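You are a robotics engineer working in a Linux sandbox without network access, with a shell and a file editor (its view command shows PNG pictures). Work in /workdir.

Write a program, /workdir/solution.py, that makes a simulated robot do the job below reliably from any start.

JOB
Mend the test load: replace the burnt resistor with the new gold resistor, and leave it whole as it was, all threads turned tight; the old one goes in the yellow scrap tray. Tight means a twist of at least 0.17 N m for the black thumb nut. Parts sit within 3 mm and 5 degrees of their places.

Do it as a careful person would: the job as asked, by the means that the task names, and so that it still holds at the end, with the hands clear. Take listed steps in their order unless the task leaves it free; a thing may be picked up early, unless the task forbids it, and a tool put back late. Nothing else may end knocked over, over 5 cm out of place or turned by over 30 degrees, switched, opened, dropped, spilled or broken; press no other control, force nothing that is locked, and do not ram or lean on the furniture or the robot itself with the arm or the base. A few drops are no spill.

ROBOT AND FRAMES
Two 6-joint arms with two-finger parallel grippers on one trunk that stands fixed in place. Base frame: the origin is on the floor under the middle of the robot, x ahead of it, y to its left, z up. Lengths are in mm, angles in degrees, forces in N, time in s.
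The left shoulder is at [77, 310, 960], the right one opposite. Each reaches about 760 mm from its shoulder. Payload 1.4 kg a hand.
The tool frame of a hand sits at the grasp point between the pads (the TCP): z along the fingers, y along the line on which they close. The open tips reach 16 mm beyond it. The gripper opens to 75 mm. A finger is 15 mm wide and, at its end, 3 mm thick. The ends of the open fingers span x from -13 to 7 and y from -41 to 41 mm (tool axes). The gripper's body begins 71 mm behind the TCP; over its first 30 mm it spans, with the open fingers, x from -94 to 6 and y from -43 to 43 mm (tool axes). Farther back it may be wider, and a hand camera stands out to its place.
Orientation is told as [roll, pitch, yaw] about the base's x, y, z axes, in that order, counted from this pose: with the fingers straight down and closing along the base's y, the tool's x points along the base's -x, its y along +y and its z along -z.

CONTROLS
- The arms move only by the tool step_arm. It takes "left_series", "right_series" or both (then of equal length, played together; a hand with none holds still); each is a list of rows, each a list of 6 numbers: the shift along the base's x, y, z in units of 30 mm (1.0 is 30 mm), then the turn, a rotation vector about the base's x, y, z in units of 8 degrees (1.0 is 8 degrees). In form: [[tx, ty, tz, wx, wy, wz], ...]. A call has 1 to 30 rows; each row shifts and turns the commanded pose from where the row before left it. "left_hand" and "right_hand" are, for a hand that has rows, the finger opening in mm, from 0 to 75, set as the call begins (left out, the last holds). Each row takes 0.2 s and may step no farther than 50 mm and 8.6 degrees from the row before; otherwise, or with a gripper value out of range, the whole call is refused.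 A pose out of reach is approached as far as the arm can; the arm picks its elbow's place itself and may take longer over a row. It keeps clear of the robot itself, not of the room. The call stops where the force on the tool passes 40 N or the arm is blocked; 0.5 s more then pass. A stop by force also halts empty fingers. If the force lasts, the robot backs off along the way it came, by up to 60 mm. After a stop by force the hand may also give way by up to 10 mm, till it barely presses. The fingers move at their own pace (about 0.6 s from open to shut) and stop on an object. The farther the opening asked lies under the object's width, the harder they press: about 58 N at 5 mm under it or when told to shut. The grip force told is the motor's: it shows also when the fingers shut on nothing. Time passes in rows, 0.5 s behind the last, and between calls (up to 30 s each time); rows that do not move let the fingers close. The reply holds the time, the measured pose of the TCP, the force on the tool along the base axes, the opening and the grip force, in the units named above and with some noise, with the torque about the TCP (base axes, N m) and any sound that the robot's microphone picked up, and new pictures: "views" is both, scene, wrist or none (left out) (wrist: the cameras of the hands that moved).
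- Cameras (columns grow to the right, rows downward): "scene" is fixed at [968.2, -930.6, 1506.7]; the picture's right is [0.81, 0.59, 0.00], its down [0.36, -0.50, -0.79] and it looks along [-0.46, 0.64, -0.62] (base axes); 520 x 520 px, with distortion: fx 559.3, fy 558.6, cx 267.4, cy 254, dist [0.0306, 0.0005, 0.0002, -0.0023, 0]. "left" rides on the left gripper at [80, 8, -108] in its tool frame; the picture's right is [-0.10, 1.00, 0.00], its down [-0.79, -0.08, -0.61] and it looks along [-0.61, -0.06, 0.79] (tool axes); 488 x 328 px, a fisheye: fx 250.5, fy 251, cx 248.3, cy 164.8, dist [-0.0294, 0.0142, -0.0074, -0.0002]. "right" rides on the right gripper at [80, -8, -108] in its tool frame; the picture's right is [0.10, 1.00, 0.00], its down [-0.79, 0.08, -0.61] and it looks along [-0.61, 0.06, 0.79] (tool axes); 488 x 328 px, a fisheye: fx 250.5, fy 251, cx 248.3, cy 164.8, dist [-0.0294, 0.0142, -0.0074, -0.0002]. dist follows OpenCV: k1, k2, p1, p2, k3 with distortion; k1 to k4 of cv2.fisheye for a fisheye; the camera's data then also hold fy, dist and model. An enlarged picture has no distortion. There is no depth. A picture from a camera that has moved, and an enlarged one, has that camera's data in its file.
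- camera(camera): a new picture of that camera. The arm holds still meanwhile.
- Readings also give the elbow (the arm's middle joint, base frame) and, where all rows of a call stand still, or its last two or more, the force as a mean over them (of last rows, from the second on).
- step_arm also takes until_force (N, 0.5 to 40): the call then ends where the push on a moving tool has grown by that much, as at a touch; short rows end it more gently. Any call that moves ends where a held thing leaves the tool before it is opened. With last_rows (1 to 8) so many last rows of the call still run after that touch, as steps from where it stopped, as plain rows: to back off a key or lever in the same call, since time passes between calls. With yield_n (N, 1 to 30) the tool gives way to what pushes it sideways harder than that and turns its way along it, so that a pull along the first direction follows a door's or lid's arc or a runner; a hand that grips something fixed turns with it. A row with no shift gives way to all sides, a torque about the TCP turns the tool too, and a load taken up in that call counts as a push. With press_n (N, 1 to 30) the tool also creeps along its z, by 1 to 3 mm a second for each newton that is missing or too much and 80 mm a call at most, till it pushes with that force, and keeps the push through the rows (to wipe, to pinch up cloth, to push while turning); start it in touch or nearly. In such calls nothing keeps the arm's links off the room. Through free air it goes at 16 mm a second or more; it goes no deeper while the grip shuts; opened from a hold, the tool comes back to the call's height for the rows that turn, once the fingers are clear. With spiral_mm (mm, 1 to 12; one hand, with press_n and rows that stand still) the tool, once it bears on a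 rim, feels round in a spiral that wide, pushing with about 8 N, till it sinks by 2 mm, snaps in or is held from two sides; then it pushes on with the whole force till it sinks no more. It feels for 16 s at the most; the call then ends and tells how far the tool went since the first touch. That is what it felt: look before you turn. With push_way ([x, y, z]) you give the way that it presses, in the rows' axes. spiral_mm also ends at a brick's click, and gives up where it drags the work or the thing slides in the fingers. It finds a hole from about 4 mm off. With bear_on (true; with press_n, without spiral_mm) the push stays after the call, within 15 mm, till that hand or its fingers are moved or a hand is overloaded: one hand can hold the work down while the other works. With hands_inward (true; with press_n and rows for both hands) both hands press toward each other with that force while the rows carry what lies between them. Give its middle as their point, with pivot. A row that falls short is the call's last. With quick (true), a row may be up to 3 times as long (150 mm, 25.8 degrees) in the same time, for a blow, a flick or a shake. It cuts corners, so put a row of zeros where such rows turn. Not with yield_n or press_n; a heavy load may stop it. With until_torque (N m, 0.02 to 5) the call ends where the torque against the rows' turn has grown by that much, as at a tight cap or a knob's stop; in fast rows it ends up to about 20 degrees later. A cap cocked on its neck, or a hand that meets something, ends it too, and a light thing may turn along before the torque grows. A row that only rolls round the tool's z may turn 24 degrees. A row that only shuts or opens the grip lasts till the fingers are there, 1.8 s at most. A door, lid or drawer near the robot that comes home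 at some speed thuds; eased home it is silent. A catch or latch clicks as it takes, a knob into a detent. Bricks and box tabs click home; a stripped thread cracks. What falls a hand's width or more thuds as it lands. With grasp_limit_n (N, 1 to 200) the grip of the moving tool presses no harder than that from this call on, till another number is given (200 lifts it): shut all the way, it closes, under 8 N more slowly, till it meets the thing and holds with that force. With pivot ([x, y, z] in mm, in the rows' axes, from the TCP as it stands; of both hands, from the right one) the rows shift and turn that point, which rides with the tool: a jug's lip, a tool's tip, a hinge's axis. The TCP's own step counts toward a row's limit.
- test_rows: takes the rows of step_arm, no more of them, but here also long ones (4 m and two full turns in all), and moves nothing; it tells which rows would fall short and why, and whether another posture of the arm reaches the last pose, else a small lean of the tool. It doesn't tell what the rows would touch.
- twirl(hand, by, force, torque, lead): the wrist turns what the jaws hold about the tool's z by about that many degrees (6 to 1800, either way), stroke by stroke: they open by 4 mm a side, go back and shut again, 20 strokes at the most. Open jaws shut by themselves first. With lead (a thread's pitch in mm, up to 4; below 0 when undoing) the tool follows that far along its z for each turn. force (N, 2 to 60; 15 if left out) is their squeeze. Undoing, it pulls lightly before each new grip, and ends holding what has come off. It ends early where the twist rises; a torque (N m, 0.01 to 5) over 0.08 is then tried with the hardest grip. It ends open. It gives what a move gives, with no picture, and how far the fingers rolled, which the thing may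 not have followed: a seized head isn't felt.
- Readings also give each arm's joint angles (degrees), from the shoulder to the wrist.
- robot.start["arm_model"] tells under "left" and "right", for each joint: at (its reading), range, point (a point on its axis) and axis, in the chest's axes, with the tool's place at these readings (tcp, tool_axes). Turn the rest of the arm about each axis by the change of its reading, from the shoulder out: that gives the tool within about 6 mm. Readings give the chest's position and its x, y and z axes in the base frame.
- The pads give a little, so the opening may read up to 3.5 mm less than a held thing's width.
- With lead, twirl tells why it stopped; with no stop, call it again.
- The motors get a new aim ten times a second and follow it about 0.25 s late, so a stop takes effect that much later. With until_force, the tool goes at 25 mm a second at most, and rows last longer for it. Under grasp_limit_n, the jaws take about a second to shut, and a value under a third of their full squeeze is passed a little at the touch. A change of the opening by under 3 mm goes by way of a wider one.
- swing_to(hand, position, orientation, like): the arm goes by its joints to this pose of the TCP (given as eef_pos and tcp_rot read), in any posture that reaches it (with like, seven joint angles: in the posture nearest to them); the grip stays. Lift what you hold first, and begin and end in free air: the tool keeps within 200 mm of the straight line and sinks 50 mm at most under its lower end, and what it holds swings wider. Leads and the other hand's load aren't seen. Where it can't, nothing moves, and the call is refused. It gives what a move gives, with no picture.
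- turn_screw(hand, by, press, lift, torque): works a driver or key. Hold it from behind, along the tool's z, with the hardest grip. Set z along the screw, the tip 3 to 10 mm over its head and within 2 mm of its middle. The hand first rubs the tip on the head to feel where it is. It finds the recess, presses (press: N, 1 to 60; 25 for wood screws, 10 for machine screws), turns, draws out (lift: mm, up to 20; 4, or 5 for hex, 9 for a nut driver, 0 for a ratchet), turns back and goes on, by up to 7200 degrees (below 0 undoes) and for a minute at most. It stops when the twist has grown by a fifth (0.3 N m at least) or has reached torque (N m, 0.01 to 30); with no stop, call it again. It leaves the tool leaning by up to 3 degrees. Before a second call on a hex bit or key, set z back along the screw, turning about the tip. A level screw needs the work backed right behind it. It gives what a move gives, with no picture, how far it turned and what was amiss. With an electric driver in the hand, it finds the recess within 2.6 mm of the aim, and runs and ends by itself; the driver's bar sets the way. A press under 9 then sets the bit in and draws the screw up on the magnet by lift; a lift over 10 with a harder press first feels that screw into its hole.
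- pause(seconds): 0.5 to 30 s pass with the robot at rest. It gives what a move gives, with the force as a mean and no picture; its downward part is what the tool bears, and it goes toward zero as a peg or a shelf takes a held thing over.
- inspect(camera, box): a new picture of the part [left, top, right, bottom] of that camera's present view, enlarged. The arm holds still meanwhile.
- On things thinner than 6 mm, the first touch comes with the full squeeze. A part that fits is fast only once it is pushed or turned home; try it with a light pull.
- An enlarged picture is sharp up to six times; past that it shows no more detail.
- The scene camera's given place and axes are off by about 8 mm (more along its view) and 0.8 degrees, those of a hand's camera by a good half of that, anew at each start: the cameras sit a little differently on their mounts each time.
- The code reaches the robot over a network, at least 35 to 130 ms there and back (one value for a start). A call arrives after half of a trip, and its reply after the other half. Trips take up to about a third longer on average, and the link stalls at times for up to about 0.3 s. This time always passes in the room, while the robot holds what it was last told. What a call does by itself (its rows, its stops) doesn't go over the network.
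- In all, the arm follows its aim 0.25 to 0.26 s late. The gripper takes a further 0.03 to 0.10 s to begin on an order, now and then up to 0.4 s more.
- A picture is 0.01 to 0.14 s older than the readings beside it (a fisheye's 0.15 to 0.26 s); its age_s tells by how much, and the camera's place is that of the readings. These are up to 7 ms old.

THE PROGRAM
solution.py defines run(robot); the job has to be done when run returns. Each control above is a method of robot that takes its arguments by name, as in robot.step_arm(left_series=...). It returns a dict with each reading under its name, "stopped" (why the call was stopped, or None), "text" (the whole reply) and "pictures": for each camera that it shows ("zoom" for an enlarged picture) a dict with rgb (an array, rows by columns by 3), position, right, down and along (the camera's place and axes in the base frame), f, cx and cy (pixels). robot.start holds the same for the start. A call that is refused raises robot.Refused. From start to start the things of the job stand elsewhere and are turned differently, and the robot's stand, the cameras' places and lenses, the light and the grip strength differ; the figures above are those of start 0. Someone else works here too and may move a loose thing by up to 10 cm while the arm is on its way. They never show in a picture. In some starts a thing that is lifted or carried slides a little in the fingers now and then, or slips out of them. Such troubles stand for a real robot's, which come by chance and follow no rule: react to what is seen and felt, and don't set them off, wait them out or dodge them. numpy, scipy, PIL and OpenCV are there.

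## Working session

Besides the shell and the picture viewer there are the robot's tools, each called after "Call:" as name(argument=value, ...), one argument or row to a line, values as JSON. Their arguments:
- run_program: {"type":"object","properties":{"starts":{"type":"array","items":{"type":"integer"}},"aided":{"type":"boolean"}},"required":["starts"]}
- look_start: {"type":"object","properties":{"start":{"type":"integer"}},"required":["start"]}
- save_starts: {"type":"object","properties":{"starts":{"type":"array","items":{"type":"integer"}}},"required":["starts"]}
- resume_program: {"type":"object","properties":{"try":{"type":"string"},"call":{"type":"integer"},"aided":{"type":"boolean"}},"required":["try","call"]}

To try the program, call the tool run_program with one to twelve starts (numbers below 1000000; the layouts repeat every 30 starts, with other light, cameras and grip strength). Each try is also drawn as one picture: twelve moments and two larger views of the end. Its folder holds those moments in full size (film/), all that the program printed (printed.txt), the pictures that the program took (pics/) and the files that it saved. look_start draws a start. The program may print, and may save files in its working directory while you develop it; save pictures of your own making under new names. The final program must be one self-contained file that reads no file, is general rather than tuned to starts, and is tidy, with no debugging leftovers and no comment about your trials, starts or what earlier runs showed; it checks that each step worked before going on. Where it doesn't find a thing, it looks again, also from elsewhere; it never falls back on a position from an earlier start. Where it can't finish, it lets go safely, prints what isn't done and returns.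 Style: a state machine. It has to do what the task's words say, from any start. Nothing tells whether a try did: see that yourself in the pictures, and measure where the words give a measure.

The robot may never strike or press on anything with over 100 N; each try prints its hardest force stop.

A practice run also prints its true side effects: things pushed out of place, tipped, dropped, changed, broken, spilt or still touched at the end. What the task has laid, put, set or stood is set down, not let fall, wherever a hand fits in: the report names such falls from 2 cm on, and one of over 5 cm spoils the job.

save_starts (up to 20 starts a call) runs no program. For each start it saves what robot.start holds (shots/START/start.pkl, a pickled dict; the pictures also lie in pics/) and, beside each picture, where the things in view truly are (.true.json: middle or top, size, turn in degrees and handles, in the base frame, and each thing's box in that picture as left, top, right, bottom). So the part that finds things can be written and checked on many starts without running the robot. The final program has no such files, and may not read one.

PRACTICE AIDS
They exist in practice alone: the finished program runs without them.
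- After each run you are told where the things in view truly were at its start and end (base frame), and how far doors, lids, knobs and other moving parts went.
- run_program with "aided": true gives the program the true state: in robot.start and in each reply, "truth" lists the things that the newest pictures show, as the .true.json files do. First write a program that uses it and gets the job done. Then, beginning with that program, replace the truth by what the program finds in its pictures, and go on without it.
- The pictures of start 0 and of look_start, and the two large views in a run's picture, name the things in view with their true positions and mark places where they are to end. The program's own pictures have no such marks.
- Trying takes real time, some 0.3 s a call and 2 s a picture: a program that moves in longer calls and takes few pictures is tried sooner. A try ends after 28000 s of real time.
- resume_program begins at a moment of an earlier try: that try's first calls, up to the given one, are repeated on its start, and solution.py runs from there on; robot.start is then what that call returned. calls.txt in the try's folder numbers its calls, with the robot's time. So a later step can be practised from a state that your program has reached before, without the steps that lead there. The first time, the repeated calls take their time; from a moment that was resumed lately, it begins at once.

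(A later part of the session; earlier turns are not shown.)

View /workdir/tmp/a.jpg

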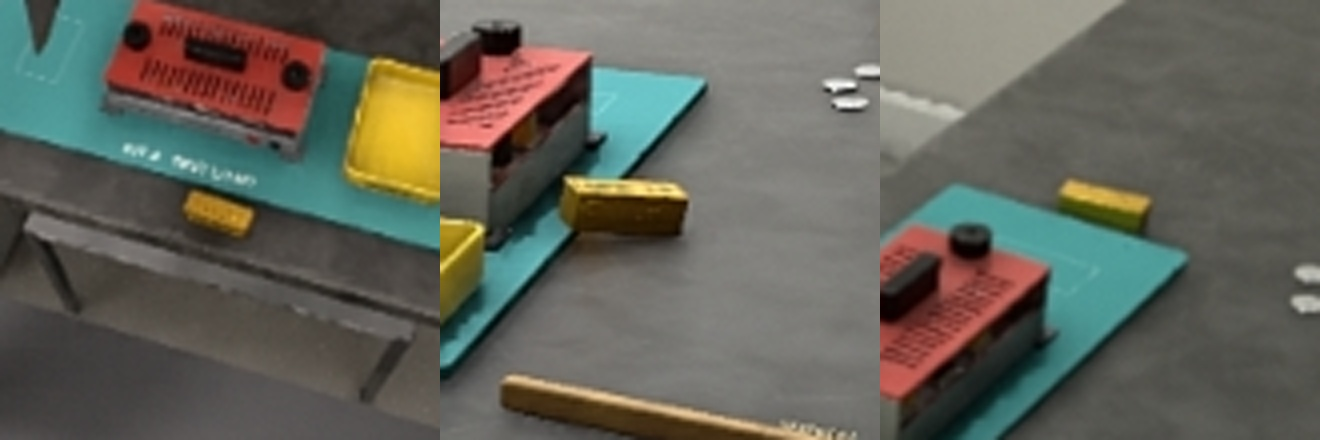

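```bash
cd /workdir && wc -l src/*.py
```

```text
   88 src/a_geom.py
  128 src/b_shapes.py
   53 src/c_parts.py
  163 src/d_view.py
  146 src/e_chain.py
  191 src/f_arm.py
  418 src/g_bench.py
   89 src/h_swing.py
  453 src/i_job.py
 1729 total
```

```bash
cd /workdir && cat src/a_geom.py src/b_shapes.py src/c_parts.py
```

```text
"""Mends the test load with the left arm, guided by the camera on its hand.

Lengths are in mm and angles in degrees; poses are 4 x 4 matrices. The work frame has its
origin on the table under the middle of the case, x away from the robot and z up.
"""
import re
from collections import namedtuple
from contextlib import suppress
from functools import cache
from itertools import combinations, product

import cv2
import numpy as np
from numpy.linalg import inv as inverse
from scipy.spatial import ConvexHull


class Setback(Exception):
    """A step did not work; it may be tried again."""


# ------------------------------------------------------------------ poses

UP = np.array([0.0, 0.0, 1.0])
FINGERS_DOWN = np.diag([-1.0, 1.0, -1.0])


def rot(vector):
    return cv2.Rodrigues(np.radians(np.asarray(vector, float)))[0]


def rotvec(matrix):
    return np.degrees(cv2.Rodrigues(np.ascontiguousarray(matrix[:3, :3]))[0].ravel())


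def pose(position=(0, 0, 0), rotation=np.eye(3)):
    result = np.eye(4)
    result[:3, :3], result[:3, 3] = rotation, position
    return result


def flat(x, y, z, yaw=0.0):
    return pose([x, y, z], rot([0, 0, yaw]))


def apply(p, points):
    return np.asarray(points, float) @ p[:3, :3].T + p[:3, 3]


def about(point, vector):
    """The turn by a rotation vector about a point."""
    turn = rot(vector)
    return pose(point - turn @ point, turn)


def raised(p, height):
    return pose(height * UP) @ p


def difference(a, b):
    """The shift and the rotation vector that lead from pose a to pose b."""
    return np.concatenate([b[:3, 3] - a[:3, 3], rotvec(b[:3, :3] @ a[:3, :3].T)])


def moved(p, step):
    return pose(p[:3, 3] + step[:3], rot(step[3:]) @ p[:3, :3])


def heading(p):
    return np.degrees(np.arctan2(p[1, 0], p[0, 0]))


def tilt(p):
    return np.degrees(np.arccos(np.clip(p[2, 2], -1, 1)))


def wrap(angle, period=360.0):
    return (angle + period / 2) % period - period / 2


def length(vector):
    return float(np.linalg.norm(vector))


def unit(vector):
    return vector / length(vector)


# ------------------------------------------------------------------ shapes

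# A tint weighs red, green, blue and the least of the three so that a thing stands out from what surrounds it.
RED, GOLD, SOOTY = (1, -.5, -.5, 0), (.5, .5, -1, 0), (0, -.5, -.5, 0)
LIGHT, DARK, GREY = (.33, .33, .33, 0), (-.33, -.33, -.33, 0), (0, 0, 0, 1)


def edge(a, b, outward, tint, step=3.0, trim=0.0):
    """Samples of an edge, as rows of point, direction, outward direction and tint."""
    a, b = np.asarray(a, float), np.asarray(b, float)
    size = length(b - a)
    way = (b - a) / size
    count = max(1, round((size - 2 * trim) / step))
    along = trim + (np.arange(count) + .5) / count * (size - 2 * trim)
    return np.c_[a + along[:, None] * way, np.tile(np.r_[way, outward, tint], (count, 1))]


def mirrored(samples, signs=((1, 1), (1, -1), (-1, 1), (-1, -1))):
    """Edge samples with their mirror images in x and y."""
    return np.vstack([samples * np.r_[[x, y, 1] * 3, 1, 1, 1, 1] for x, y in signs])


def rectangle(x, y, size_x, size_y):
    return np.array([[1, 1], [-1, 1], [-1, -1], [1, -1]]) * [size_x / 2, size_y / 2] + [x, y]


def circle(x, y, radius, sides=24):
    angles = np.arange(sides) * 2 * np.pi / sides
    return np.c_[x + radius * np.cos(angles), y + radius * np.sin(angles)]


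def mark(outline, z, tint, step=3.0, trim=0.0):
    """The edge of a flat patch that has more of the tint than what lies around it."""
    return np.vstack([edge([*a, z], [*b, z], [b[1] - a[1], a[0] - b[0], 0] / np.hypot(*(b - a)), tint, step, trim)
                      for a, b in zip(outline, np.roll(outline, -1, 0))])


class Solid:
    """A convex body."""

    def __init__(self, corners):
        self.corners = np.asarray(corners, float)
        self.planes = np.unique(ConvexHull(self.corners).equations.round(6), axis=0)

    def hides(self, eye, points, grow):
        """Tells for each point whether this body lies between it and the eye."""
        outside = self.planes[:, :3] @ eye + self.planes[:, 3] - grow
        rate = (points - eye) @ self.planes[:, :3].T
        crossing = -outside / np.where(np.abs(rate) < 1e-9, 1e-9, rate)
        enters = np.where(rate <= -1e-9, crossing, 0).max(1)
        leaves = np.where(rate > -1e-9, crossing, 1).min(1)
        return np.maximum(enters, 0) < np.minimum(leaves, 1)

    def gaps(self, points):
        return (points @ self.planes[:, :3].T + self.planes[:, 3]).max(1)

    def contour(self, eye):
        return []


class Prism(Solid):
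    """An upright prism; with a tint, its contour is looked for in the pictures."""

    def __init__(self, outline, low, high, tint=None, step=2.0, trim=0.0):
        count = len(outline)
        super().__init__(np.c_[np.vstack([outline, outline]), np.repeat([low, high], count)])
        self.edges = []
        if tint is None:
            return
        sides = np.roll(outline, -1, 0) - outline
        normals = np.c_[sides[:, 1], -sides[:, 0], np.zeros(count)] / np.hypot(*sides.T)[:, None]
        for i in range(count):
            a, b = outline[i], outline[(i + 1) % count]
            for start, end, other in (([*a, high], [*b, high], UP), ([*a, low], [*b, low], -UP),
                                      ([*a, low], [*a, high], normals[i - 1])):
                samples = edge(start, end, normals[i] + other, tint, step, trim)
                self.edges.append((np.array(start), normals[i], other, samples))

    def contour(self, eye):
        return [samples for point, one, other, samples in self.edges
                if ((eye - point) @ one > 0) != ((eye - point) @ other > 0)]


class Shape:
    """A thing made of convex bodies, with marks on it. Creases are marks that show from their outer side only."""

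    def __init__(self, solids, marks=(), creases=()):
        self.solids, self.marks, self.creases = solids, list(marks), creases
        self.corners = np.vstack([np.zeros((0, 3))] + ([s.corners for s in solids] or [m[:, :3] for m in marks]))

    def hides(self, eye, points, grow):
        return np.any([np.zeros(len(points), bool)] + [solid.hides(eye, points, grow) for solid in self.solids], 0)

    def gaps(self, points):
        return np.min([solid.gaps(points) for solid in self.solids], 0)

    def edges(self, eye, with_marks=True):
        contours = [samples for solid in self.solids for samples in solid.contour(eye)]
        creases = [rows[((eye - rows[:, :3]) * rows[:, 6:9]).sum(1) > 0] for rows in self.creases]
        rows = np.vstack(contours + (self.marks + creases if with_marks or not contours else []))
        return rows[~self.hides(eye, rows[:, :3], -0.15)]

    @cache
    def probes(self, step=6.0):
        """Points spread over the bodies."""
        return np.vstack([np.linspace(a, b, int(length(b - a) / step) + 2) for solid in self.solids
                          for a, b in combinations(solid.corners[::len(solid.corners) // 16 + 1], 2)])


def finger_solids(width):
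    """The fingers at this opening, in the tool frame."""
    sections = ((16, -6, 2.5), (-15, -28, 6.5), (-71, -70, 24))
    return [Solid([[x, side * (width / 2 + y), z] for z, back, thick in pair for x in (6, back) for y in (0, thick)])
            for side in (-1, 1) for pair in (sections[:2], sections[1:])]


def fingertip_shape(width):
    """The edges that the camera sees of the fingers' ends, in the tool frame."""
    lines = (((5.5, 1.1, 16), (5.5, 2.0, 16), (1, 0, 1), .15), ((6, 2.56, 13), (6, 5.21, -2), (0, 1, 0), 1.5),
             ((3, -.28, 16), (-4, -.28, 16), (0, -1, 0), 1.4), ((-8, -.32, 13), (-16, -.68, 1.5), (0, -1, 0), 2.8))
    half = np.array([0, width / 2, 0])
    return Shape([], [mirrored(edge(a + half, b + half, out, (.3, -.65, -.65, 0), step), ((1, 1), (1, -1)))
                      for a, b, out, step in lines])


GRIPPER_BODY = Prism(rectangle(-44, 0, 100, 120), -200, -71)
CAMERA_BODY = Solid(apply(pose([87, 8, -118], rot([0, -38, 0])), list(product((-17, 17), repeat=3))))

# The parts. Each has its origin in the middle of its underside.
BOARD_TOP, SOCKET_FLOOR, SOCKET_RIM, SINK_SEAT, COVER_SEAT, NUT_SEAT, STUD_TOP = 8.0, 16.0, 21.2, 36.0, 52.0, 55.0, 63.0
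STUD_Y, SOCKET_YS, THREAD_PITCH, THREAD_LENGTH, TRAY_FLOOR = 72.0, (-42.0, 0.0, 42.0), 1.0, 6.0, 4.0
FIN_XS = np.linspace(-17, 17, 7)


def case_shape(gold_ys):
    """The open case, in the work frame, with gold resistors in these sockets."""
    solids = [Prism(rectangle(0, 0, 91.6, 175.6), BOARD_TOP, SOCKET_FLOOR - 1)]
    for side in (-1, 1):
        solids += [Prism(rectangle(0, side * 86.1, 91.8, 3.7), BOARD_TOP, COVER_SEAT),
                   Prism(rectangle(side * 44.05, 0, 3.7, 170), BOARD_TOP, 31.8),
                   Prism(circle(0, side * STUD_Y, 3, 8), BOARD_TOP, STUD_TOP)]
    lines = (((0, 87.95, 52.15), (44, 87.95, 52.15), (0, 1, 0), GREY, 3),
             ((0, 84.25, 52.15), (44, 84.25, 52.15), (0, -1, 0), GREY, 4),
             ((45.9, 85, 52.15), (45.9, 87.2, 52.15), (1, 0, 0), GREY, .7),
             ((45.9, 0, 31.8), (45.9, 82, 31.8), (1, 0, 0), GREY, 4),
             ((42.2, 0, 31.8), (42.2, 82, 31.8), (-1, 0, 0), GREY, 5),
             ((46, 0, 9.65), (46, 66, 9.65), (1, 0, -1), RED, 5),
             ((0, 88, 9.65), (26, 88, 9.65), (0, 1, -1), RED, 4))
    solids += [Prism(rectangle(0, y, 60, 22.6), BOARD_TOP, SOCKET_RIM + .8) for y in SOCKET_YS]
    solids += [Prism(rectangle(0, y, 55.8, 17.75), SOCKET_FLOOR, SINK_SEAT, GOLD, 1.5, 1) for y in gold_ys]
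    return Shape(solids, [mirrored(edge(*line)) for line in lines] + [label_mark(y, SOCKET_FLOOR) for y in gold_ys])


def label_mark(y, z):
    return mark(rectangle(0, y, 50, 14.05), z + 20.5, LIGHT, 2.5, 1)


BOARD = Shape([Prism(rectangle(-10, 0, 170, 470), 0, BOARD_TOP)])
BRACKETS = Shape([Prism(rectangle(0, 0, 106, 190), BOARD_TOP, 20)])
STUD = Shape([Prism(circle(0, 0, 3), 0.5, 7, GREY, 1)])
COVER = Shape([Prism(rectangle(0, 0, 92, 176), 0, 3, RED, 2.5, 1), Prism(rectangle(0, 0, 13, 54), 3, 24)],
              [mark(rectangle(x, y, 24, 3.2), 3, (-1, 0, 0, 0), 8, 1) for x in (-26, 26) for y in range(-56, 57, 8)])
NUT = Shape([Prism(circle(0, 0, 7), 0, 3), Prism(circle(0, 0, 12.25, 48), 3, 15, DARK)],
            [mark(circle(0, 0, 3.35), 15, DARK)])
SINK = Shape([Prism(rectangle(0, 0, 36, 160), 0, 4, DARK, 3, 1), Prism(rectangle(0, 0, 35.8, 120), 4, 15.8)],
             [edge((x + side, -58, 16), (x + side, 58, 16), (side, 0, 0), GREY, 12)
              for x in FIN_XS for side in (-1, 1) if abs(x + side) < 17]
             + [edge((x - .6, side * 60, 16), (x + .6, side * 60, 16), (0, side, 0), GREY, .6)
                for x in FIN_XS for side in (-1, 1)],
             [edge((-17, side * 80, 4), (17, side * 80, 4), (0, side, 0), GREY, 2) for side in (-1, 1)]
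             + [edge((x - .6, side * 60, 4), (x + .6, side * 60, 4), (0, side, 0), DARK, .6)
                for x in FIN_XS for side in (-1, 1)]
             + [mark(circle(0, side * STUD_Y, 4)[::-1], 4, GREY) for side in (-1, 1)])
BLOCK = Shape([Prism(rectangle(0, 0, 56, 19), .5, 19.5, GOLD, 1.5, 1)])
RESISTOR = Shape([Prism(rectangle(0, 0, 55.8, 17.75), 0, 20, GOLD, 1.5, 1)], [label_mark(0, 0)])
BURNT = Shape([Prism(rectangle(0, 0, 56, 18), 0, 20, SOOTY, 1.5, 1)])
TRAY_OUTLINE = Shape([Prism(rectangle(0, 0, 120, 90), 0, 26, GOLD, 3, 7)])
TRAY = Shape([Prism(rectangle(0, side * 42.5, 120, 5), 0, 26) for side in (-1, 1)]
             + [Prism(rectangle(side * 57.5, 0, 5, 90), 0, 26) for side in (-1, 1)])
```

```bash
cd /workdir && cat src/d_view.py src/e_chain.py
```

```text
# ------------------------------------------------------------------ pictures

Fit = namedtuple("Fit", "pose support count information")


def camera_pose(picture):
    left, _, right = np.linalg.svd(np.array([picture["right"], picture["down"], picture["along"]], float).T)
    return pose(picture["position"], left @ right)


def sample(image, pixels, method=cv2.INTER_CUBIC):
    """The colours at an array of pixel positions."""
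    grid = np.asarray(pixels, np.float32).reshape(len(pixels), -1, 2)
    return cv2.remap(image, grid, None, method, borderMode=cv2.BORDER_REPLICATE).reshape(*np.shape(pixels)[:-1], 4)


class View:
    """A picture of the hand camera, with the poses of camera and tool in the work frame."""

    def __init__(self, picture, width):
        self.image = np.dstack([picture["rgb"], np.min(picture["rgb"], 2)]).astype(np.float32)
        self.focal = np.array([picture["f"], picture.get("fy", picture["f"])], float)
        self.centre = np.array([picture["cx"], picture["cy"]], float)
        self.fisheye = np.asarray(picture["dist"], float) if picture.get("model") == "fisheye" else None
        self.reading, self.hand = camera_pose(picture), Shape([GRIPPER_BODY, *finger_solids(width)])
        self.joints = self.camera = self.tool = None

    @property
    def eye(self):
        return self.camera[:3, 3]

    def bent(self, angle):
        return np.polyval(np.r_[self.fisheye[::-1], 1], angle * angle)

    def project(self, points):
        local = (np.atleast_2d(points) - self.eye) @ self.camera[:3, :3]
        if self.fisheye is None:
            return local[:, :2] / np.maximum(local[:, 2:], 1e-3) * self.focal + self.centre
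        radius = np.hypot(local[:, 0], local[:, 1]) + 1e-9
        angle = np.minimum(np.arctan2(radius, local[:, 2]), 1.45)
        return local[:, :2] * (angle * self.bent(angle) / radius)[:, None] * self.focal + self.centre

    def on_plane(self, pixels, z):
        """Where the rays through these pixels meet the level z."""
        plane = (np.atleast_2d(pixels) - self.centre) / self.focal
        if self.fisheye is not None:
            angle = radius = np.hypot(*plane.T) + 1e-9
            for _ in range(6):
                angle = radius / self.bent(angle)
            plane = plane * (np.tan(np.minimum(angle, 1.5)) / radius)[:, None]
        rays = np.c_[plane, np.ones(len(plane))] @ self.camera[:3, :3].T
        return self.eye + rays * ((z - self.eye[2]) / np.minimum(rays[:, 2], -1e-3))[:, None]

    def sees(self, points, others=()):
        """Tells for each point whether it is in the picture and hidden by neither the hand nor the others."""
        pixels = self.project(points)
        seen = (pixels > 3).all(1) & (pixels < np.array(self.image.shape[1::-1]) - 4).all(1)
        if self.fisheye is not None:
            seen &= np.hypot(*((pixels - self.centre) / self.focal).T) < 1.0
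        toward = self.eye - points
        clear = points + 3 * toward / np.linalg.norm(toward, axis=1)[:, None]
        for shape, place, ends in [(self.hand, self.tool, points)] + [(*other, clear) for other in others]:
            back = inverse(place)
            seen[seen] = ~shape.hides(apply(back, self.eye), apply(back, ends[seen]), 1.0)
        return seen

    def colours(self, points):
        """The colours at an array of points."""
        return sample(self.image, self.project(points.reshape(-1, 3)).reshape(*points.shape[:-1], 2))

    def scale(self, point):
        """Pixels to the mm at this point."""
        return self.focal[0] / length(point - self.eye)

    def visible_edges(self, shape, place, others, with_marks=True):
        rows = shape.edges(apply(inverse(place), self.eye), with_marks)
        return rows[self.sees(apply(place, rows[:, :3]), others)]

    def expected(self, rows, place):
        """Where the edge samples fall in the picture, and their outward normals there."""
        points = apply(place, rows[:, :3])
        pixels = self.project(points)
        way = self.project(points + .2 * rows[:, 3:6] @ place[:3, :3].T) - pixels
        out = self.project(points + .2 * rows[:, 6:9] @ place[:3, :3].T) - pixels
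        normals = np.c_[-way[:, 1], way[:, 0]] / (np.hypot(*way.T)[:, None] + 1e-12)
        return pixels, normals * np.where((normals * out).sum(1) < 0, -1, 1)[:, None]

    def edges_near(self, pixels, normals, tints, reach):
        """Finds along each normal the place where the tint drops most."""
        span = max(2, round(reach / 5), round(self.focal[0] / 500))
        offsets = np.arange(-2 * round(reach) - span - 1, 2 * round(reach) + span + 2) / 2
        lines = pixels[:, None] + offsets[:, None] * normals[:, None]
        aside = np.c_[-normals[:, 1], normals[:, 0]][:, None] * span / 2
        profile = (sum(sample(self.image, lines + k * aside) for k in (-1, 0, 1)) * tints[:, None]).sum(2) / 3
        drops, offsets = profile[:, :-2 * span] - profile[:, 2 * span:], offsets[span:-span]
        peaks = (drops[:, 1:-1] >= drops[:, :-2]) & (drops[:, 1:-1] >= drops[:, 2:])
        best = 1 + np.argmax(drops[:, 1:-1] * peaks * np.exp(-.5 * (offsets[1:-1] / reach) ** 2), 1)
        before, at, after = (drops[np.arange(len(best)), best + k] for k in (-1, 0, 1))
        fine = np.clip(.25 * (before - after) / np.minimum(before - 2 * at + after, -1e-6), -.5, .5)
        return pixels + (offsets[best] + fine)[:, None] * normals, (at > 3) & (at >= before) & (at >= after)

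    def likely_places(self, rows, guess, search, turn):
        """The few poses, shifted by up to search and turned by up to turn, whose edges match the picture best."""
        middle = apply(guess, rows[:, :3].mean(0))
        stride = max(1.0, search * self.scale(middle) / 16)
        smooth = cv2.GaussianBlur(self.image, (0, 0), stride)
        steps = np.arange(-search * self.scale(middle), search * self.scale(middle) + .1, stride)
        shifts = np.stack(np.meshgrid(steps, steps), -1)
        to_space = np.linalg.pinv((self.project(middle + np.eye(3)) - self.project(middle)).T)
        turns = round(turn * np.ptp(rows[:, :2], axis=0).max() / 300)
        peaks = []
        for depth, yaw in product((-.6, 0, .6), np.linspace(-turn, turn, 2 * turns + 1) if turns else [0]):
            place = pose(depth * search * unit(middle - self.eye)) @ about(middle, yaw * UP) @ guess
            pixels, normals = self.expected(rows, place)
            spots = pixels[:, None, None] + shifts
            inner, outer = (sample(smooth, spots + k * stride * normals[:, None, None], cv2.INTER_LINEAR) for k in (-1, 1))
            score = np.tanh(np.einsum("nijc,nc->nij", inner - outer, rows[:, 9:]) / 15).mean(0)
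            score *= 1 - .1 * (shifts ** 2).sum(2) / steps[0] ** 2
            peaks += [(score[i, j], pose(to_space @ shifts[i, j]) @ place)
                      for i, j in np.argwhere(score >= cv2.dilate(score, np.ones((5, 5))))]
        return [place for _, place in sorted(peaks, key=lambda peak: -peak[0])[:4]]

    def refine(self, shape, place, guess, spread, others, reach):
        """Draws a shape's edges onto those in the picture that lie within reach."""
        prior, scale = np.diag(1 / np.square(spread)), self.scale(apply(place, shape.corners.mean(0)))
        finest = max(1.5, .5 * scale)
        for window in [*np.geomspace(max(reach * scale, finest), finest, 4 if reach < 3 else 8), finest]:
            rows = self.visible_edges(shape, place, others, window <= max(2.5 * scale, finest + .01))
            if len(rows) < 8:
                return Fit(guess, 0.0, 0, np.zeros((6, 6)))
            pixels, normals = self.expected(rows, place)
            found, good = self.edges_near(pixels, normals, rows[:, 9:], window)
            for _ in range(3):
                points = apply(place, rows[:, :3])
                errors = ((self.project(points) - found) * normals).sum(1)
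                rates = np.stack([((self.project(points + .01 * axis) - found) * normals).sum(1) - errors
                                  for axis in np.eye(3)], 1) / .01
                slopes = np.c_[rates, np.radians(np.cross(points - place[:3, 3], rates))]
                weights = good / (1 + (3 * errors / window) ** 2) ** 2 / (window / 3) ** 2
                information = slopes.T @ (slopes * weights[:, None])
                pull = slopes.T @ (weights * errors) + prior @ difference(guess, place)
                place = moved(place, -np.linalg.solve(information + prior, pull))
        matched = normals[good & (np.abs(errors) < .65 * finest)]
        shares = np.linalg.eigvals(np.linalg.solve(normals.T @ normals + np.eye(2), matched.T @ matched))
        return Fit(place, float(shares.real.min()), len(matched), information)

    def fit(self, shape, guess, spread, others=(), search=0.0, turn=0.0, reach=1.5):
        """Fits a shape to the picture. spread: how far guess may be off, in its three shifts and three turns.

        The support of the result is the share of its edges that were found, in the direction where it is least.
        """
        rows = self.visible_edges(shape, guess, others)
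        starts = [guess]
        if search and len(rows) >= 8:
            starts += self.likely_places(rows[::len(rows) // 150 + 1], guess, search, turn)
        return max((self.refine(shape, start, guess, spread, others, reach) for start in starts),
                   key=lambda fit: fit.support * fit.count / (1 + .02 * length(difference(guess, fit.pose) / spread) ** 2))


def best(fits):
    return max(fits, key=lambda fit: fit.support * fit.count, default=Fit(np.eye(4), 0.0, 0, np.zeros((6, 6))))


# ------------------------------------------------------------------ the arm's geometry

GRIP_POINT = np.array([-2.0, 0.0, 11.0])    # the middle of the pads' ends, in the tool frame
MOVING_JOINTS = [0, 1, 3, 4, 5, 6]
JOINT_RESERVE = np.array([[8, 8], [8, 8], [38, 25], [12, 12], [20, 20], [9, 9]])    # kept from the limits in plans


def read_pose(reply, side):
    roll, pitch, yaw = reply[side + "_tcp_rot"]
    return pose(reply[side + "_eef_pos"], rot([0, 0, yaw]) @ rot([0, pitch, 0]) @ rot([roll, 0, 0]) @ FINGERS_DOWN)


def hand_at(point, yaw, lean, roll=0.0):
    """The tool pose with the pads' ends at a point; lean tips the wrist back, toward the camera's side."""
    turn = rot([0, 0, yaw]) @ rot([0, -lean, 0]) @ rot([roll, 0, 0]) @ FINGERS_DOWN
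    return pose(point - turn @ GRIP_POINT, turn)


def hand_angles(tool):
    """Yaw, lean and roll of a tool pose."""
    turn = tool[:3, :3] @ FINGERS_DOWN
    return np.degrees([np.arctan2(turn[1, 0], turn[0, 0]), np.arcsin(turn[2, 0]), np.arctan2(turn[2, 1], turn[2, 2])])


def hand_above(tips, yaw, lean):
    """The tool pose over the origin that has the fingers' lowest corner at the height tips."""
    tool = hand_at(np.zeros(3), yaw, lean)
    return raised(tool, tips - apply(tool, [[6, 0, 16], [-6, 0, 16]])[:, 2].min())


class Chain:
    """An arm's joints as the motors read them, in the base frame."""

    def __init__(self, start, side):
        model = {key: np.array(value, float) for key, value in start["arm_model"][side].items()}
        chest = pose(start["chest position"], np.array(start["chest axes"], float).T)
        self.zero, self.limits = model["at"][MOVING_JOINTS], model["range"][MOVING_JOINTS]
        self.points = apply(chest, model["point"][MOVING_JOINTS])
        self.axes = np.array([unit(chest[:3, :3] @ axis) for axis in model["axis"][MOVING_JOINTS]])
        self.tool = read_pose(start, side)

    def links(self, joints):
        result = [np.eye(4)]
        for point, axis, angle in zip(self.points, self.axes, joints - self.zero):
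            result.append(result[-1] @ about(point, axis * angle))
        return result

    def place(self, joints):
        return self.links(joints)[-1] @ self.tool

    def bearing(self, p):
        x, y = p[:2, 3] - self.points[0, :2]
        return np.degrees(np.arctan2(y, x))

    def solve(self, target, joints=None):
        """The joint angles that reach a pose, nearest to the given ones; None if there are none."""
        if joints is None:
            swing = self.bearing(target) - self.bearing(self.tool)
            turns = np.array([swing, 0, 0, 0, 0, heading(target) - heading(self.tool) - swing])
            joints = wrap(self.zero + turns * np.sign(self.axes[:, 2]))
        for _ in range(15):
            links = np.array(self.links(joints))
            tool = links[-1] @ self.tool
            error = difference(tool, target)
            if length(error) < .02:
                return joints
            axes = np.einsum("nij,nj->ni", links[:-1, :3, :3], self.axes)
            points = np.einsum("nij,nj->ni", links[:-1, :3, :3], self.points) + links[:-1, :3, 3]
            slopes = np.c_[np.radians(np.cross(axes, tool[:3, 3] - points)), axes].T
            step = np.linalg.solve(slopes.T @ slopes + 1e-4 * np.eye(6), slopes.T @ error)
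            joints = joints + step / max(1, np.abs(step).max() / 25)
        return None

    def margin(self, joints, reserve=JOINT_RESERVE):
        """By how many degrees the joints stay within their range, less a reserve."""
        if joints is None:
            return -90.0
        return (np.c_[joints - self.limits[:, 0], self.limits[:, 1] - joints] - reserve).min()


class Calibration:
    """Tells where hand and camera truly are, from the joints' readings. It learns from pictures of the case.

    Its numbers are the offsets of the six joints, the shift and turn of the arm's base, the shift
    of the hand on the wrist and the turn of the camera on the hand. The anchor takes up the rest,
    so that the latest sighting is met exactly.
    """

    def __init__(self, start, side):
        self.chain = Chain(start, side)
        self.nominal_mount = inverse(self.chain.tool) @ camera_pose(start["pictures"][side])
        self.origin, self.anchor, self.camera_shift = np.eye(4), np.eye(4), np.zeros(3)
        self.spread = np.repeat([3.0, 25.0, 2.5, 2.5, 0.5], [6, 3, 3, 3, 3])
        self.numbers = np.zeros(18)
        self.sightings = []

    def base(self, numbers):
        return self.origin @ pose(numbers[6:9]) @ about(self.chain.points[0], numbers[9:12])

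    def mount(self, numbers):
        return about(GRIP_POINT, numbers[15:]) @ pose(self.camera_shift) @ self.nominal_mount

    def tool(self, joints):
        numbers = self.numbers
        return self.anchor @ self.base(numbers) @ self.chain.place(joints + numbers[:6]) @ pose(numbers[12:15])

    def joints_for(self, tool, near=None):
        numbers = self.numbers
        target = inverse(self.anchor @ self.base(numbers)) @ tool @ pose(-numbers[12:15])
        joints = self.chain.solve(target, None if near is None else near + numbers[:6])
        return None if joints is None else joints - numbers[:6]

    def place(self, view):
        view.tool = self.tool(view.joints)
        view.camera = view.tool @ self.mount(self.numbers)
        return view

    def learn(self, view, fit, place):
        """Takes in that the thing of this fit truly has the given pose."""
        noise = np.diag(np.repeat([0.7, 0.2], 3) ** 2) + 4 * inverse(fit.information + 1e-4 * np.eye(6))
        seen = inverse(view.camera) @ fit.pose
        known = [np.abs(sighting[0] - view.joints).max() < 6 for sighting in self.sightings]
        if sum(known) < 2:
            self.sightings.append((view.joints, seen, place, inverse(np.linalg.cholesky(noise))))
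            self.update()
        self.anchor = np.eye(4)
        self.anchor = place @ inverse(self.tool(view.joints) @ self.mount(self.numbers) @ seen)
        self.place(view)

    def errors(self, numbers):
        base, hand = self.base(numbers), pose(numbers[12:15]) @ self.mount(numbers)
        return np.concatenate([weight @ difference(place, base @ self.chain.place(joints + numbers[:6]) @ hand @ seen)
                               for joints, seen, place, weight in self.sightings])

    def update(self):
        """Fits the numbers to all sightings; those that disagree with the rest count less."""
        errors = self.errors(self.numbers)
        slopes = np.stack([self.errors(self.numbers + step) - errors for step in .05 * np.eye(18)], 1) / .05
        step, weights = np.zeros(18), np.ones(len(errors))
        for _ in range(5):
            step = -np.linalg.solve(slopes.T @ (slopes * weights[:, None]) + np.diag(self.spread ** -2),
                                    slopes.T @ (weights * errors) + self.numbers / self.spread ** 2)
            weights = 1 / np.sqrt(1 + ((errors + slopes @ step) / 2) ** 2)
        self.numbers = self.numbers + step
```

```bash
cd /workdir && cat src/f_arm.py src/h_swing.py
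```

```text
# ------------------------------------------------------------------ moving and looking

JOINT_DRAG = np.array([0.17, 0.17, 0.25, 0.4, 0.35, 0.35])    # how far friction lets each joint trail its command


class Arm:
    """One arm with its gripper and camera. Poses are in the work frame."""

    def __init__(self, robot, side):
        self.robot, self.side = robot, side
        self.calibration = Calibration(robot.start, side)
        self.chain = self.calibration.chain
        self.lens = View(robot.start["pictures"][side], 0)
        self.lead, self.sounds = np.zeros(6), []
        self.note(robot.start)
        self.aim, self.command = self.joints, self.chain.place(self.joints)

    def note(self, reply):
        side = self.side
        told = np.array(reply[side + "_joint angles"], float)[MOVING_JOINTS]
        exact = self.chain.solve(read_pose(reply, side), told)
        self.joints = told if exact is None else exact
        self.width, self.squeeze = reply[side + "_width"], reply[side + "_grip_force"]
        self.force, self.moment = np.array(reply[side + "_wrist_force"]), np.array(reply[side + "_moment"])
        self.listen(reply)

    def listen(self, reply):
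        self.sounds += re.findall("snap|pop", str(reply.get("heard")))
        return reply

    def adopt(self, share=1.0):
        """Takes it that the command is off by this share of what the arm has missed its aim."""
        self.aim = self.aim + share * (self.joints - self.aim)
        self.command = self.chain.place(self.aim + self.lead)

    @property
    def tool(self):
        return self.calibration.tool(self.joints)

    @property
    def point(self):
        return apply(self.tool, GRIP_POINT)

    @property
    def foot(self):
        """A point on the axis round which the whole arm swings."""
        return apply(self.calibration.origin, self.chain.points[0])

    def bearing(self, point):
        x, y = (point - self.foot)[:2]
        return np.degrees(np.arctan2(y, x))

    @property
    def snapped(self):
        """Whether the last thing heard of the sockets was a snap."""
        return self.sounds[-1:] == ["snap"]

    def margin(self, target):
        return self.chain.margin(self.calibration.joints_for(target))

    def above(self, tool, height):
        """A pose that is higher by so much, and leans more if the arm would not reach it else."""
        if height < 1:
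            return tool
        point, (yaw, lean, roll) = apply(tool, GRIP_POINT) + height * UP, hand_angles(tool)
        return max((hand_at(point, yaw, lean + more, roll) for more in range(0, 31, 6)),
                   key=lambda target: min(self.margin(target), 0))

    def over(self, point, turn=0.0):
        """A pose to look from: at the point or as near to it as the arm gets, leaning no more than it must."""
        back = unit((self.foot - point) * [1, 1, 0])
        for short, lean in product(range(0, 400, 25), (8, 16, 24)):
            target = hand_at(point + short * back, self.bearing(point) + turn, lean)
            if self.margin(target) >= 0:
                return target
        raise Setback("no place to look from is in reach")

    def joints_at(self, target, near):
        joints = self.calibration.joints_for(target, near)
        if self.chain.margin(joints, 0) < -2:
            raise Setback("a pose on the way is out of reach")
        return joints

    def drive(self, plan, opening=None, **options):
        """Runs through joint angles, one set a row. Each joint is led by its drag."""
        aim, lead, command, rows = self.aim, self.lead, self.command, []
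        for joints in plan:
            aim, lead = joints, np.clip(lead + 4 * (joints - aim), -JOINT_DRAG, JOINT_DRAG)
            change = difference(command, self.chain.place(aim + lead))
            count = int(max(length(change[:3]) / 48, length(change[3:]) / 8.2) / (3 if "quick" in options else 1)) + 1
            step = np.r_[(change[:3] / count).round(1), (change[3:] / count).round(2)]
            command = moved(command, count * step)
            rows += [(step / np.repeat([30, 8], 3)).tolist()] * count
        if opening is not None:
            options[self.side + "_hand"] = float(opening)
        for first in range(0, len(rows), 30):
            reply = self.robot.step_arm(**{self.side + "_series": rows[first:first + 30]}, **options)
            self.note(reply)
            if reply["stopped"]:
                self.lead = np.zeros(6)
                self.adopt()
                raise Setback("the arm was stopped: " + reply["stopped"])
        self.aim, self.lead, self.command = aim, lead, command

    def play(self, path, opening=None, wait=0, **options):
        """Runs through poses, one a row, after some rows at rest."""
        plan = [self.aim] * (wait + 1)
        for target in path:
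            plan.append(self.joints_at(target, plan[-1]))
        self.drive(plan[1:], opening, **options)

    def path(self, start, end, step, turn=6.5):
        """Poses from start to end, in steps of so many mm and degrees; the wrist turns the way that it can."""
        ends = []
        for tool in (start, end):
            point, angles = apply(tool, GRIP_POINT), hand_angles(tool)
            angles[0] = self.bearing(point) + wrap(angles[0] - self.bearing(point))
            ends.append(np.r_[point, angles])
        change = ends[1] - ends[0]
        count = int(max(length(change[:3]) / step, np.abs(change[3:]).sum() / turn)) + 1
        return [hand_at(p[:3], *p[3:]) for p in np.linspace(*ends, count + 1)[1:]]

    def go(self, *targets, step=30.0, **options):
        """Moves through free air."""
        stops = [self.calibration.tool(self.aim), *targets]
        legs = [self.path(a, b, step) for a, b in zip(stops, stops[1:]) if length(difference(a, b)) > .01]
        self.play([tool for leg in legs for tool in leg + leg[-1:]], **options)
        if length(self.point - apply(targets[-1], GRIP_POINT)) > 12:
            self.adopt()
            raise Setback("the arm did not get where it was sent")

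    def settle(self, target, tolerance=.8):
        """Comes down to a pose, again and again till friction lets it end there.

        Each joint arrives from one side, so that its play always lies the same way.
        """
        joints = self.joints_at(target, self.aim)
        run_up = self.joints_at(raised(target, 5), joints) - joints
        run_up += np.where(run_up < -.03, -.5, .5)
        for attempt in range(7):
            self.drive([joints + share * run_up for share in (1, 1, .7, .4, .15, 0)])
            miss = length((self.point - apply(target, GRIP_POINT)) * [1, 1, .4])
            self.adopt(.3 if miss < 2 else .7)
            if miss < tolerance + .1 * attempt:
                return

    def feel(self, height, step, give):
        """Moves straight up or down and tells whether it got there. It stops where it trails by give, or at a snap."""
        start, before, heard = self.calibration.tool(self.aim), self.point[2], len(self.sounds)
        for part in np.linspace(0, height, int(abs(height) / step) + 2)[1:]:
            self.play([raised(start, part - np.sign(height) * min(step, abs(height)) * rest) for rest in (.3, 0)])
            if (before + part - self.point[2]) * np.sign(height) > give or (height < 0 and "snap" in self.sounds[heard:]):
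                return False
        return True

    def relax(self):
        """Takes the push off whatever the hand touches."""
        self.aim, self.lead = self.joints, np.zeros(6)
        self.drive([self.aim] * 2)

    def shut(self, force):
        self.play([], 0, wait=6, grasp_limit_n=force)

    def open(self, width):
        for _ in range(3):
            self.play([], width, wait=2)
            if abs(self.width - width) < 2:
                return

    def view(self, picture):
        view = View(picture, self.width)
        exact = self.chain.solve(view.reading @ inverse(self.calibration.nominal_mount), self.joints)
        view.joints = self.joints if exact is None else exact
        return self.calibration.place(view)

    def look(self):
        """The camera's whole picture."""
        return self.view(self.listen(self.robot.camera(camera=self.side))["pictures"][self.side])

    def look_at(self, points, border=8.0):
        """An enlarged picture of what lies within border of these points."""
        self.lens.joints = self.joints
        lens = self.calibration.place(self.lens)
        size = np.array(lens.image.shape[1::-1])
        pixels = np.clip(lens.project(points), 0, size)
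        half = np.minimum(np.maximum(np.ptp(pixels, axis=0) / 2 + border * lens.scale(points.mean(0)), 36), size / 2)
        middle = np.clip((pixels.min(0) + pixels.max(0)) / 2, half, size - half)
        box = [int(value) for value in np.r_[middle - half, middle + half]]
        return self.view(self.listen(self.robot.inspect(camera=self.side, box=box))["pictures"]["zoom"])


# ------------------------------------------------------------------ turning a nut

LEAST_SWING = 40


class Swing:
    """The hand's arc round a stud, from its low to its high yaw. A rise is the nut's height over its seat.

    The camera tells at both ends and in the middle where the stud lies for the arm in that posture.
    """

    def __init__(self, bench, nut, leans=(22, 29, 36)):
        self.bench, self.arm, self.nut, self.sightings = bench, bench.arm, nut, {}
        self.grip = nut.grips[0]
        ranges = {lean: self.range(hand_above(self.grip.tips, 0, lean)) for lean in leans}
        self.lean = max(leans, key=lambda lean: np.ptp(ranges[lean]) - 3 * lean)
        self.hand, (self.low, self.high) = hand_above(self.grip.tips, 0, self.lean), ranges[self.lean]
        self.span = self.high - self.low
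        self.advance = max(self.span, LEAST_SWING) / 360 * THREAD_PITCH

    def strokes(self, height):
        """How many whole strokes go into so much of the thread."""
        return int(height / self.advance)

    def range(self, hand):
        centre, ends = self.nut.seat[:3, 3], []
        for way in (-10, 10):
            yaw = self.arm.bearing(centre)
            for _ in range(10):
                yaw += way * self.bench.allows(flat(*centre, yaw + way) @ hand, self.grip, self.nut)
            ends.append(yaw)
        spare = max(ends[1] - ends[0] - 180, 0) / 2
        return ends[0] + spare, ends[1] - spare

    def poses(self, yaws, rises):
        centres = [(self.arm.calibration.tool(joints) @ seen)[:3, 3] for joints, seen in self.sightings.values()]
        terms = np.polyfit(list(self.sightings), centres, 2) if len(centres) == 3 else [self.nut.seat[:3, 3]]
        return [flat(*(np.polyval(terms, yaw) + rise * UP), yaw) @ self.hand for yaw, rise in zip(yaws, rises)]

    def at(self, yaw, rise):
        return self.poses([yaw], [rise])[0]

    def sight(self, yaw):
        view = self.bench.sight_case(6)
        self.sightings[yaw] = view.joints, inverse(view.tool) @ self.nut.seat

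    def measure(self, start, end, rise, opening=None):
        """Runs through the arc without touching the nut, and comes back to its start."""
        self.bench.travel(self.at(start, rise + 25), opening)
        self.bench.sight_case(8)
        for yaw in (start, (start + end) / 2, end):
            self.arm.go(self.at(yaw, rise))
            self.sight(yaw)
        self.arm.go(self.at(start, rise))

    def arc(self, start, end, rises, step):
        count = int(np.ceil(abs(end - start) / step)) + 1
        return self.poses(np.linspace(start, end, count)[1:], np.linspace(*rises, count)[1:])

    def stroke(self, start, end, force):
        """Grips the nut and turns it, following the thread."""
        nut, before = self.nut, self.nut.rise
        nut.rise = float(np.clip(before + np.sign(end - start) * self.advance, 0, THREAD_LENGTH))
        nut.place = raised(nut.seat, nut.rise)
        self.arm.play(self.arc(start, end, (before, nut.rise), 22), 0, wait=5, quick=True, grasp_limit_n=force)
        if abs(self.arm.width - self.grip.width) > 4:
            raise Setback("the fingers lost the nut")

    def back(self, start, end, look):
        """Lets go of the nut and swings back to the start; there it may take a fresh look."""
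        self.arm.play(self.arc(end, start, [self.nut.rise] * 2, 22), self.grip.opening - 4, wait=2, quick=True)
        if look:
            self.sight(start)
            self.arm.play([self.at(start, self.nut.rise)])

    def rise_seen(self):
        self.bench.sight_case()
        self.bench.judge_seat(self.nut, self.bench.see(self.nut))
        if not self.nut.seated:
            raise Setback("the nut is not on its stud")
        return float(np.clip(self.nut.place[2, 3] - NUT_SEAT, 0, THREAD_LENGTH))

    def twist(self):
        """The twist that the hand puts on the nut, clockwise."""
        turn = self.arm.calibration.origin[:3, :3]
        lever = (self.arm.tool[:3, 3] - self.nut.seat[:3, 3]) / 1000
        return (turn @ self.arm.moment + np.cross(lever, turn @ self.arm.force))[2]
```

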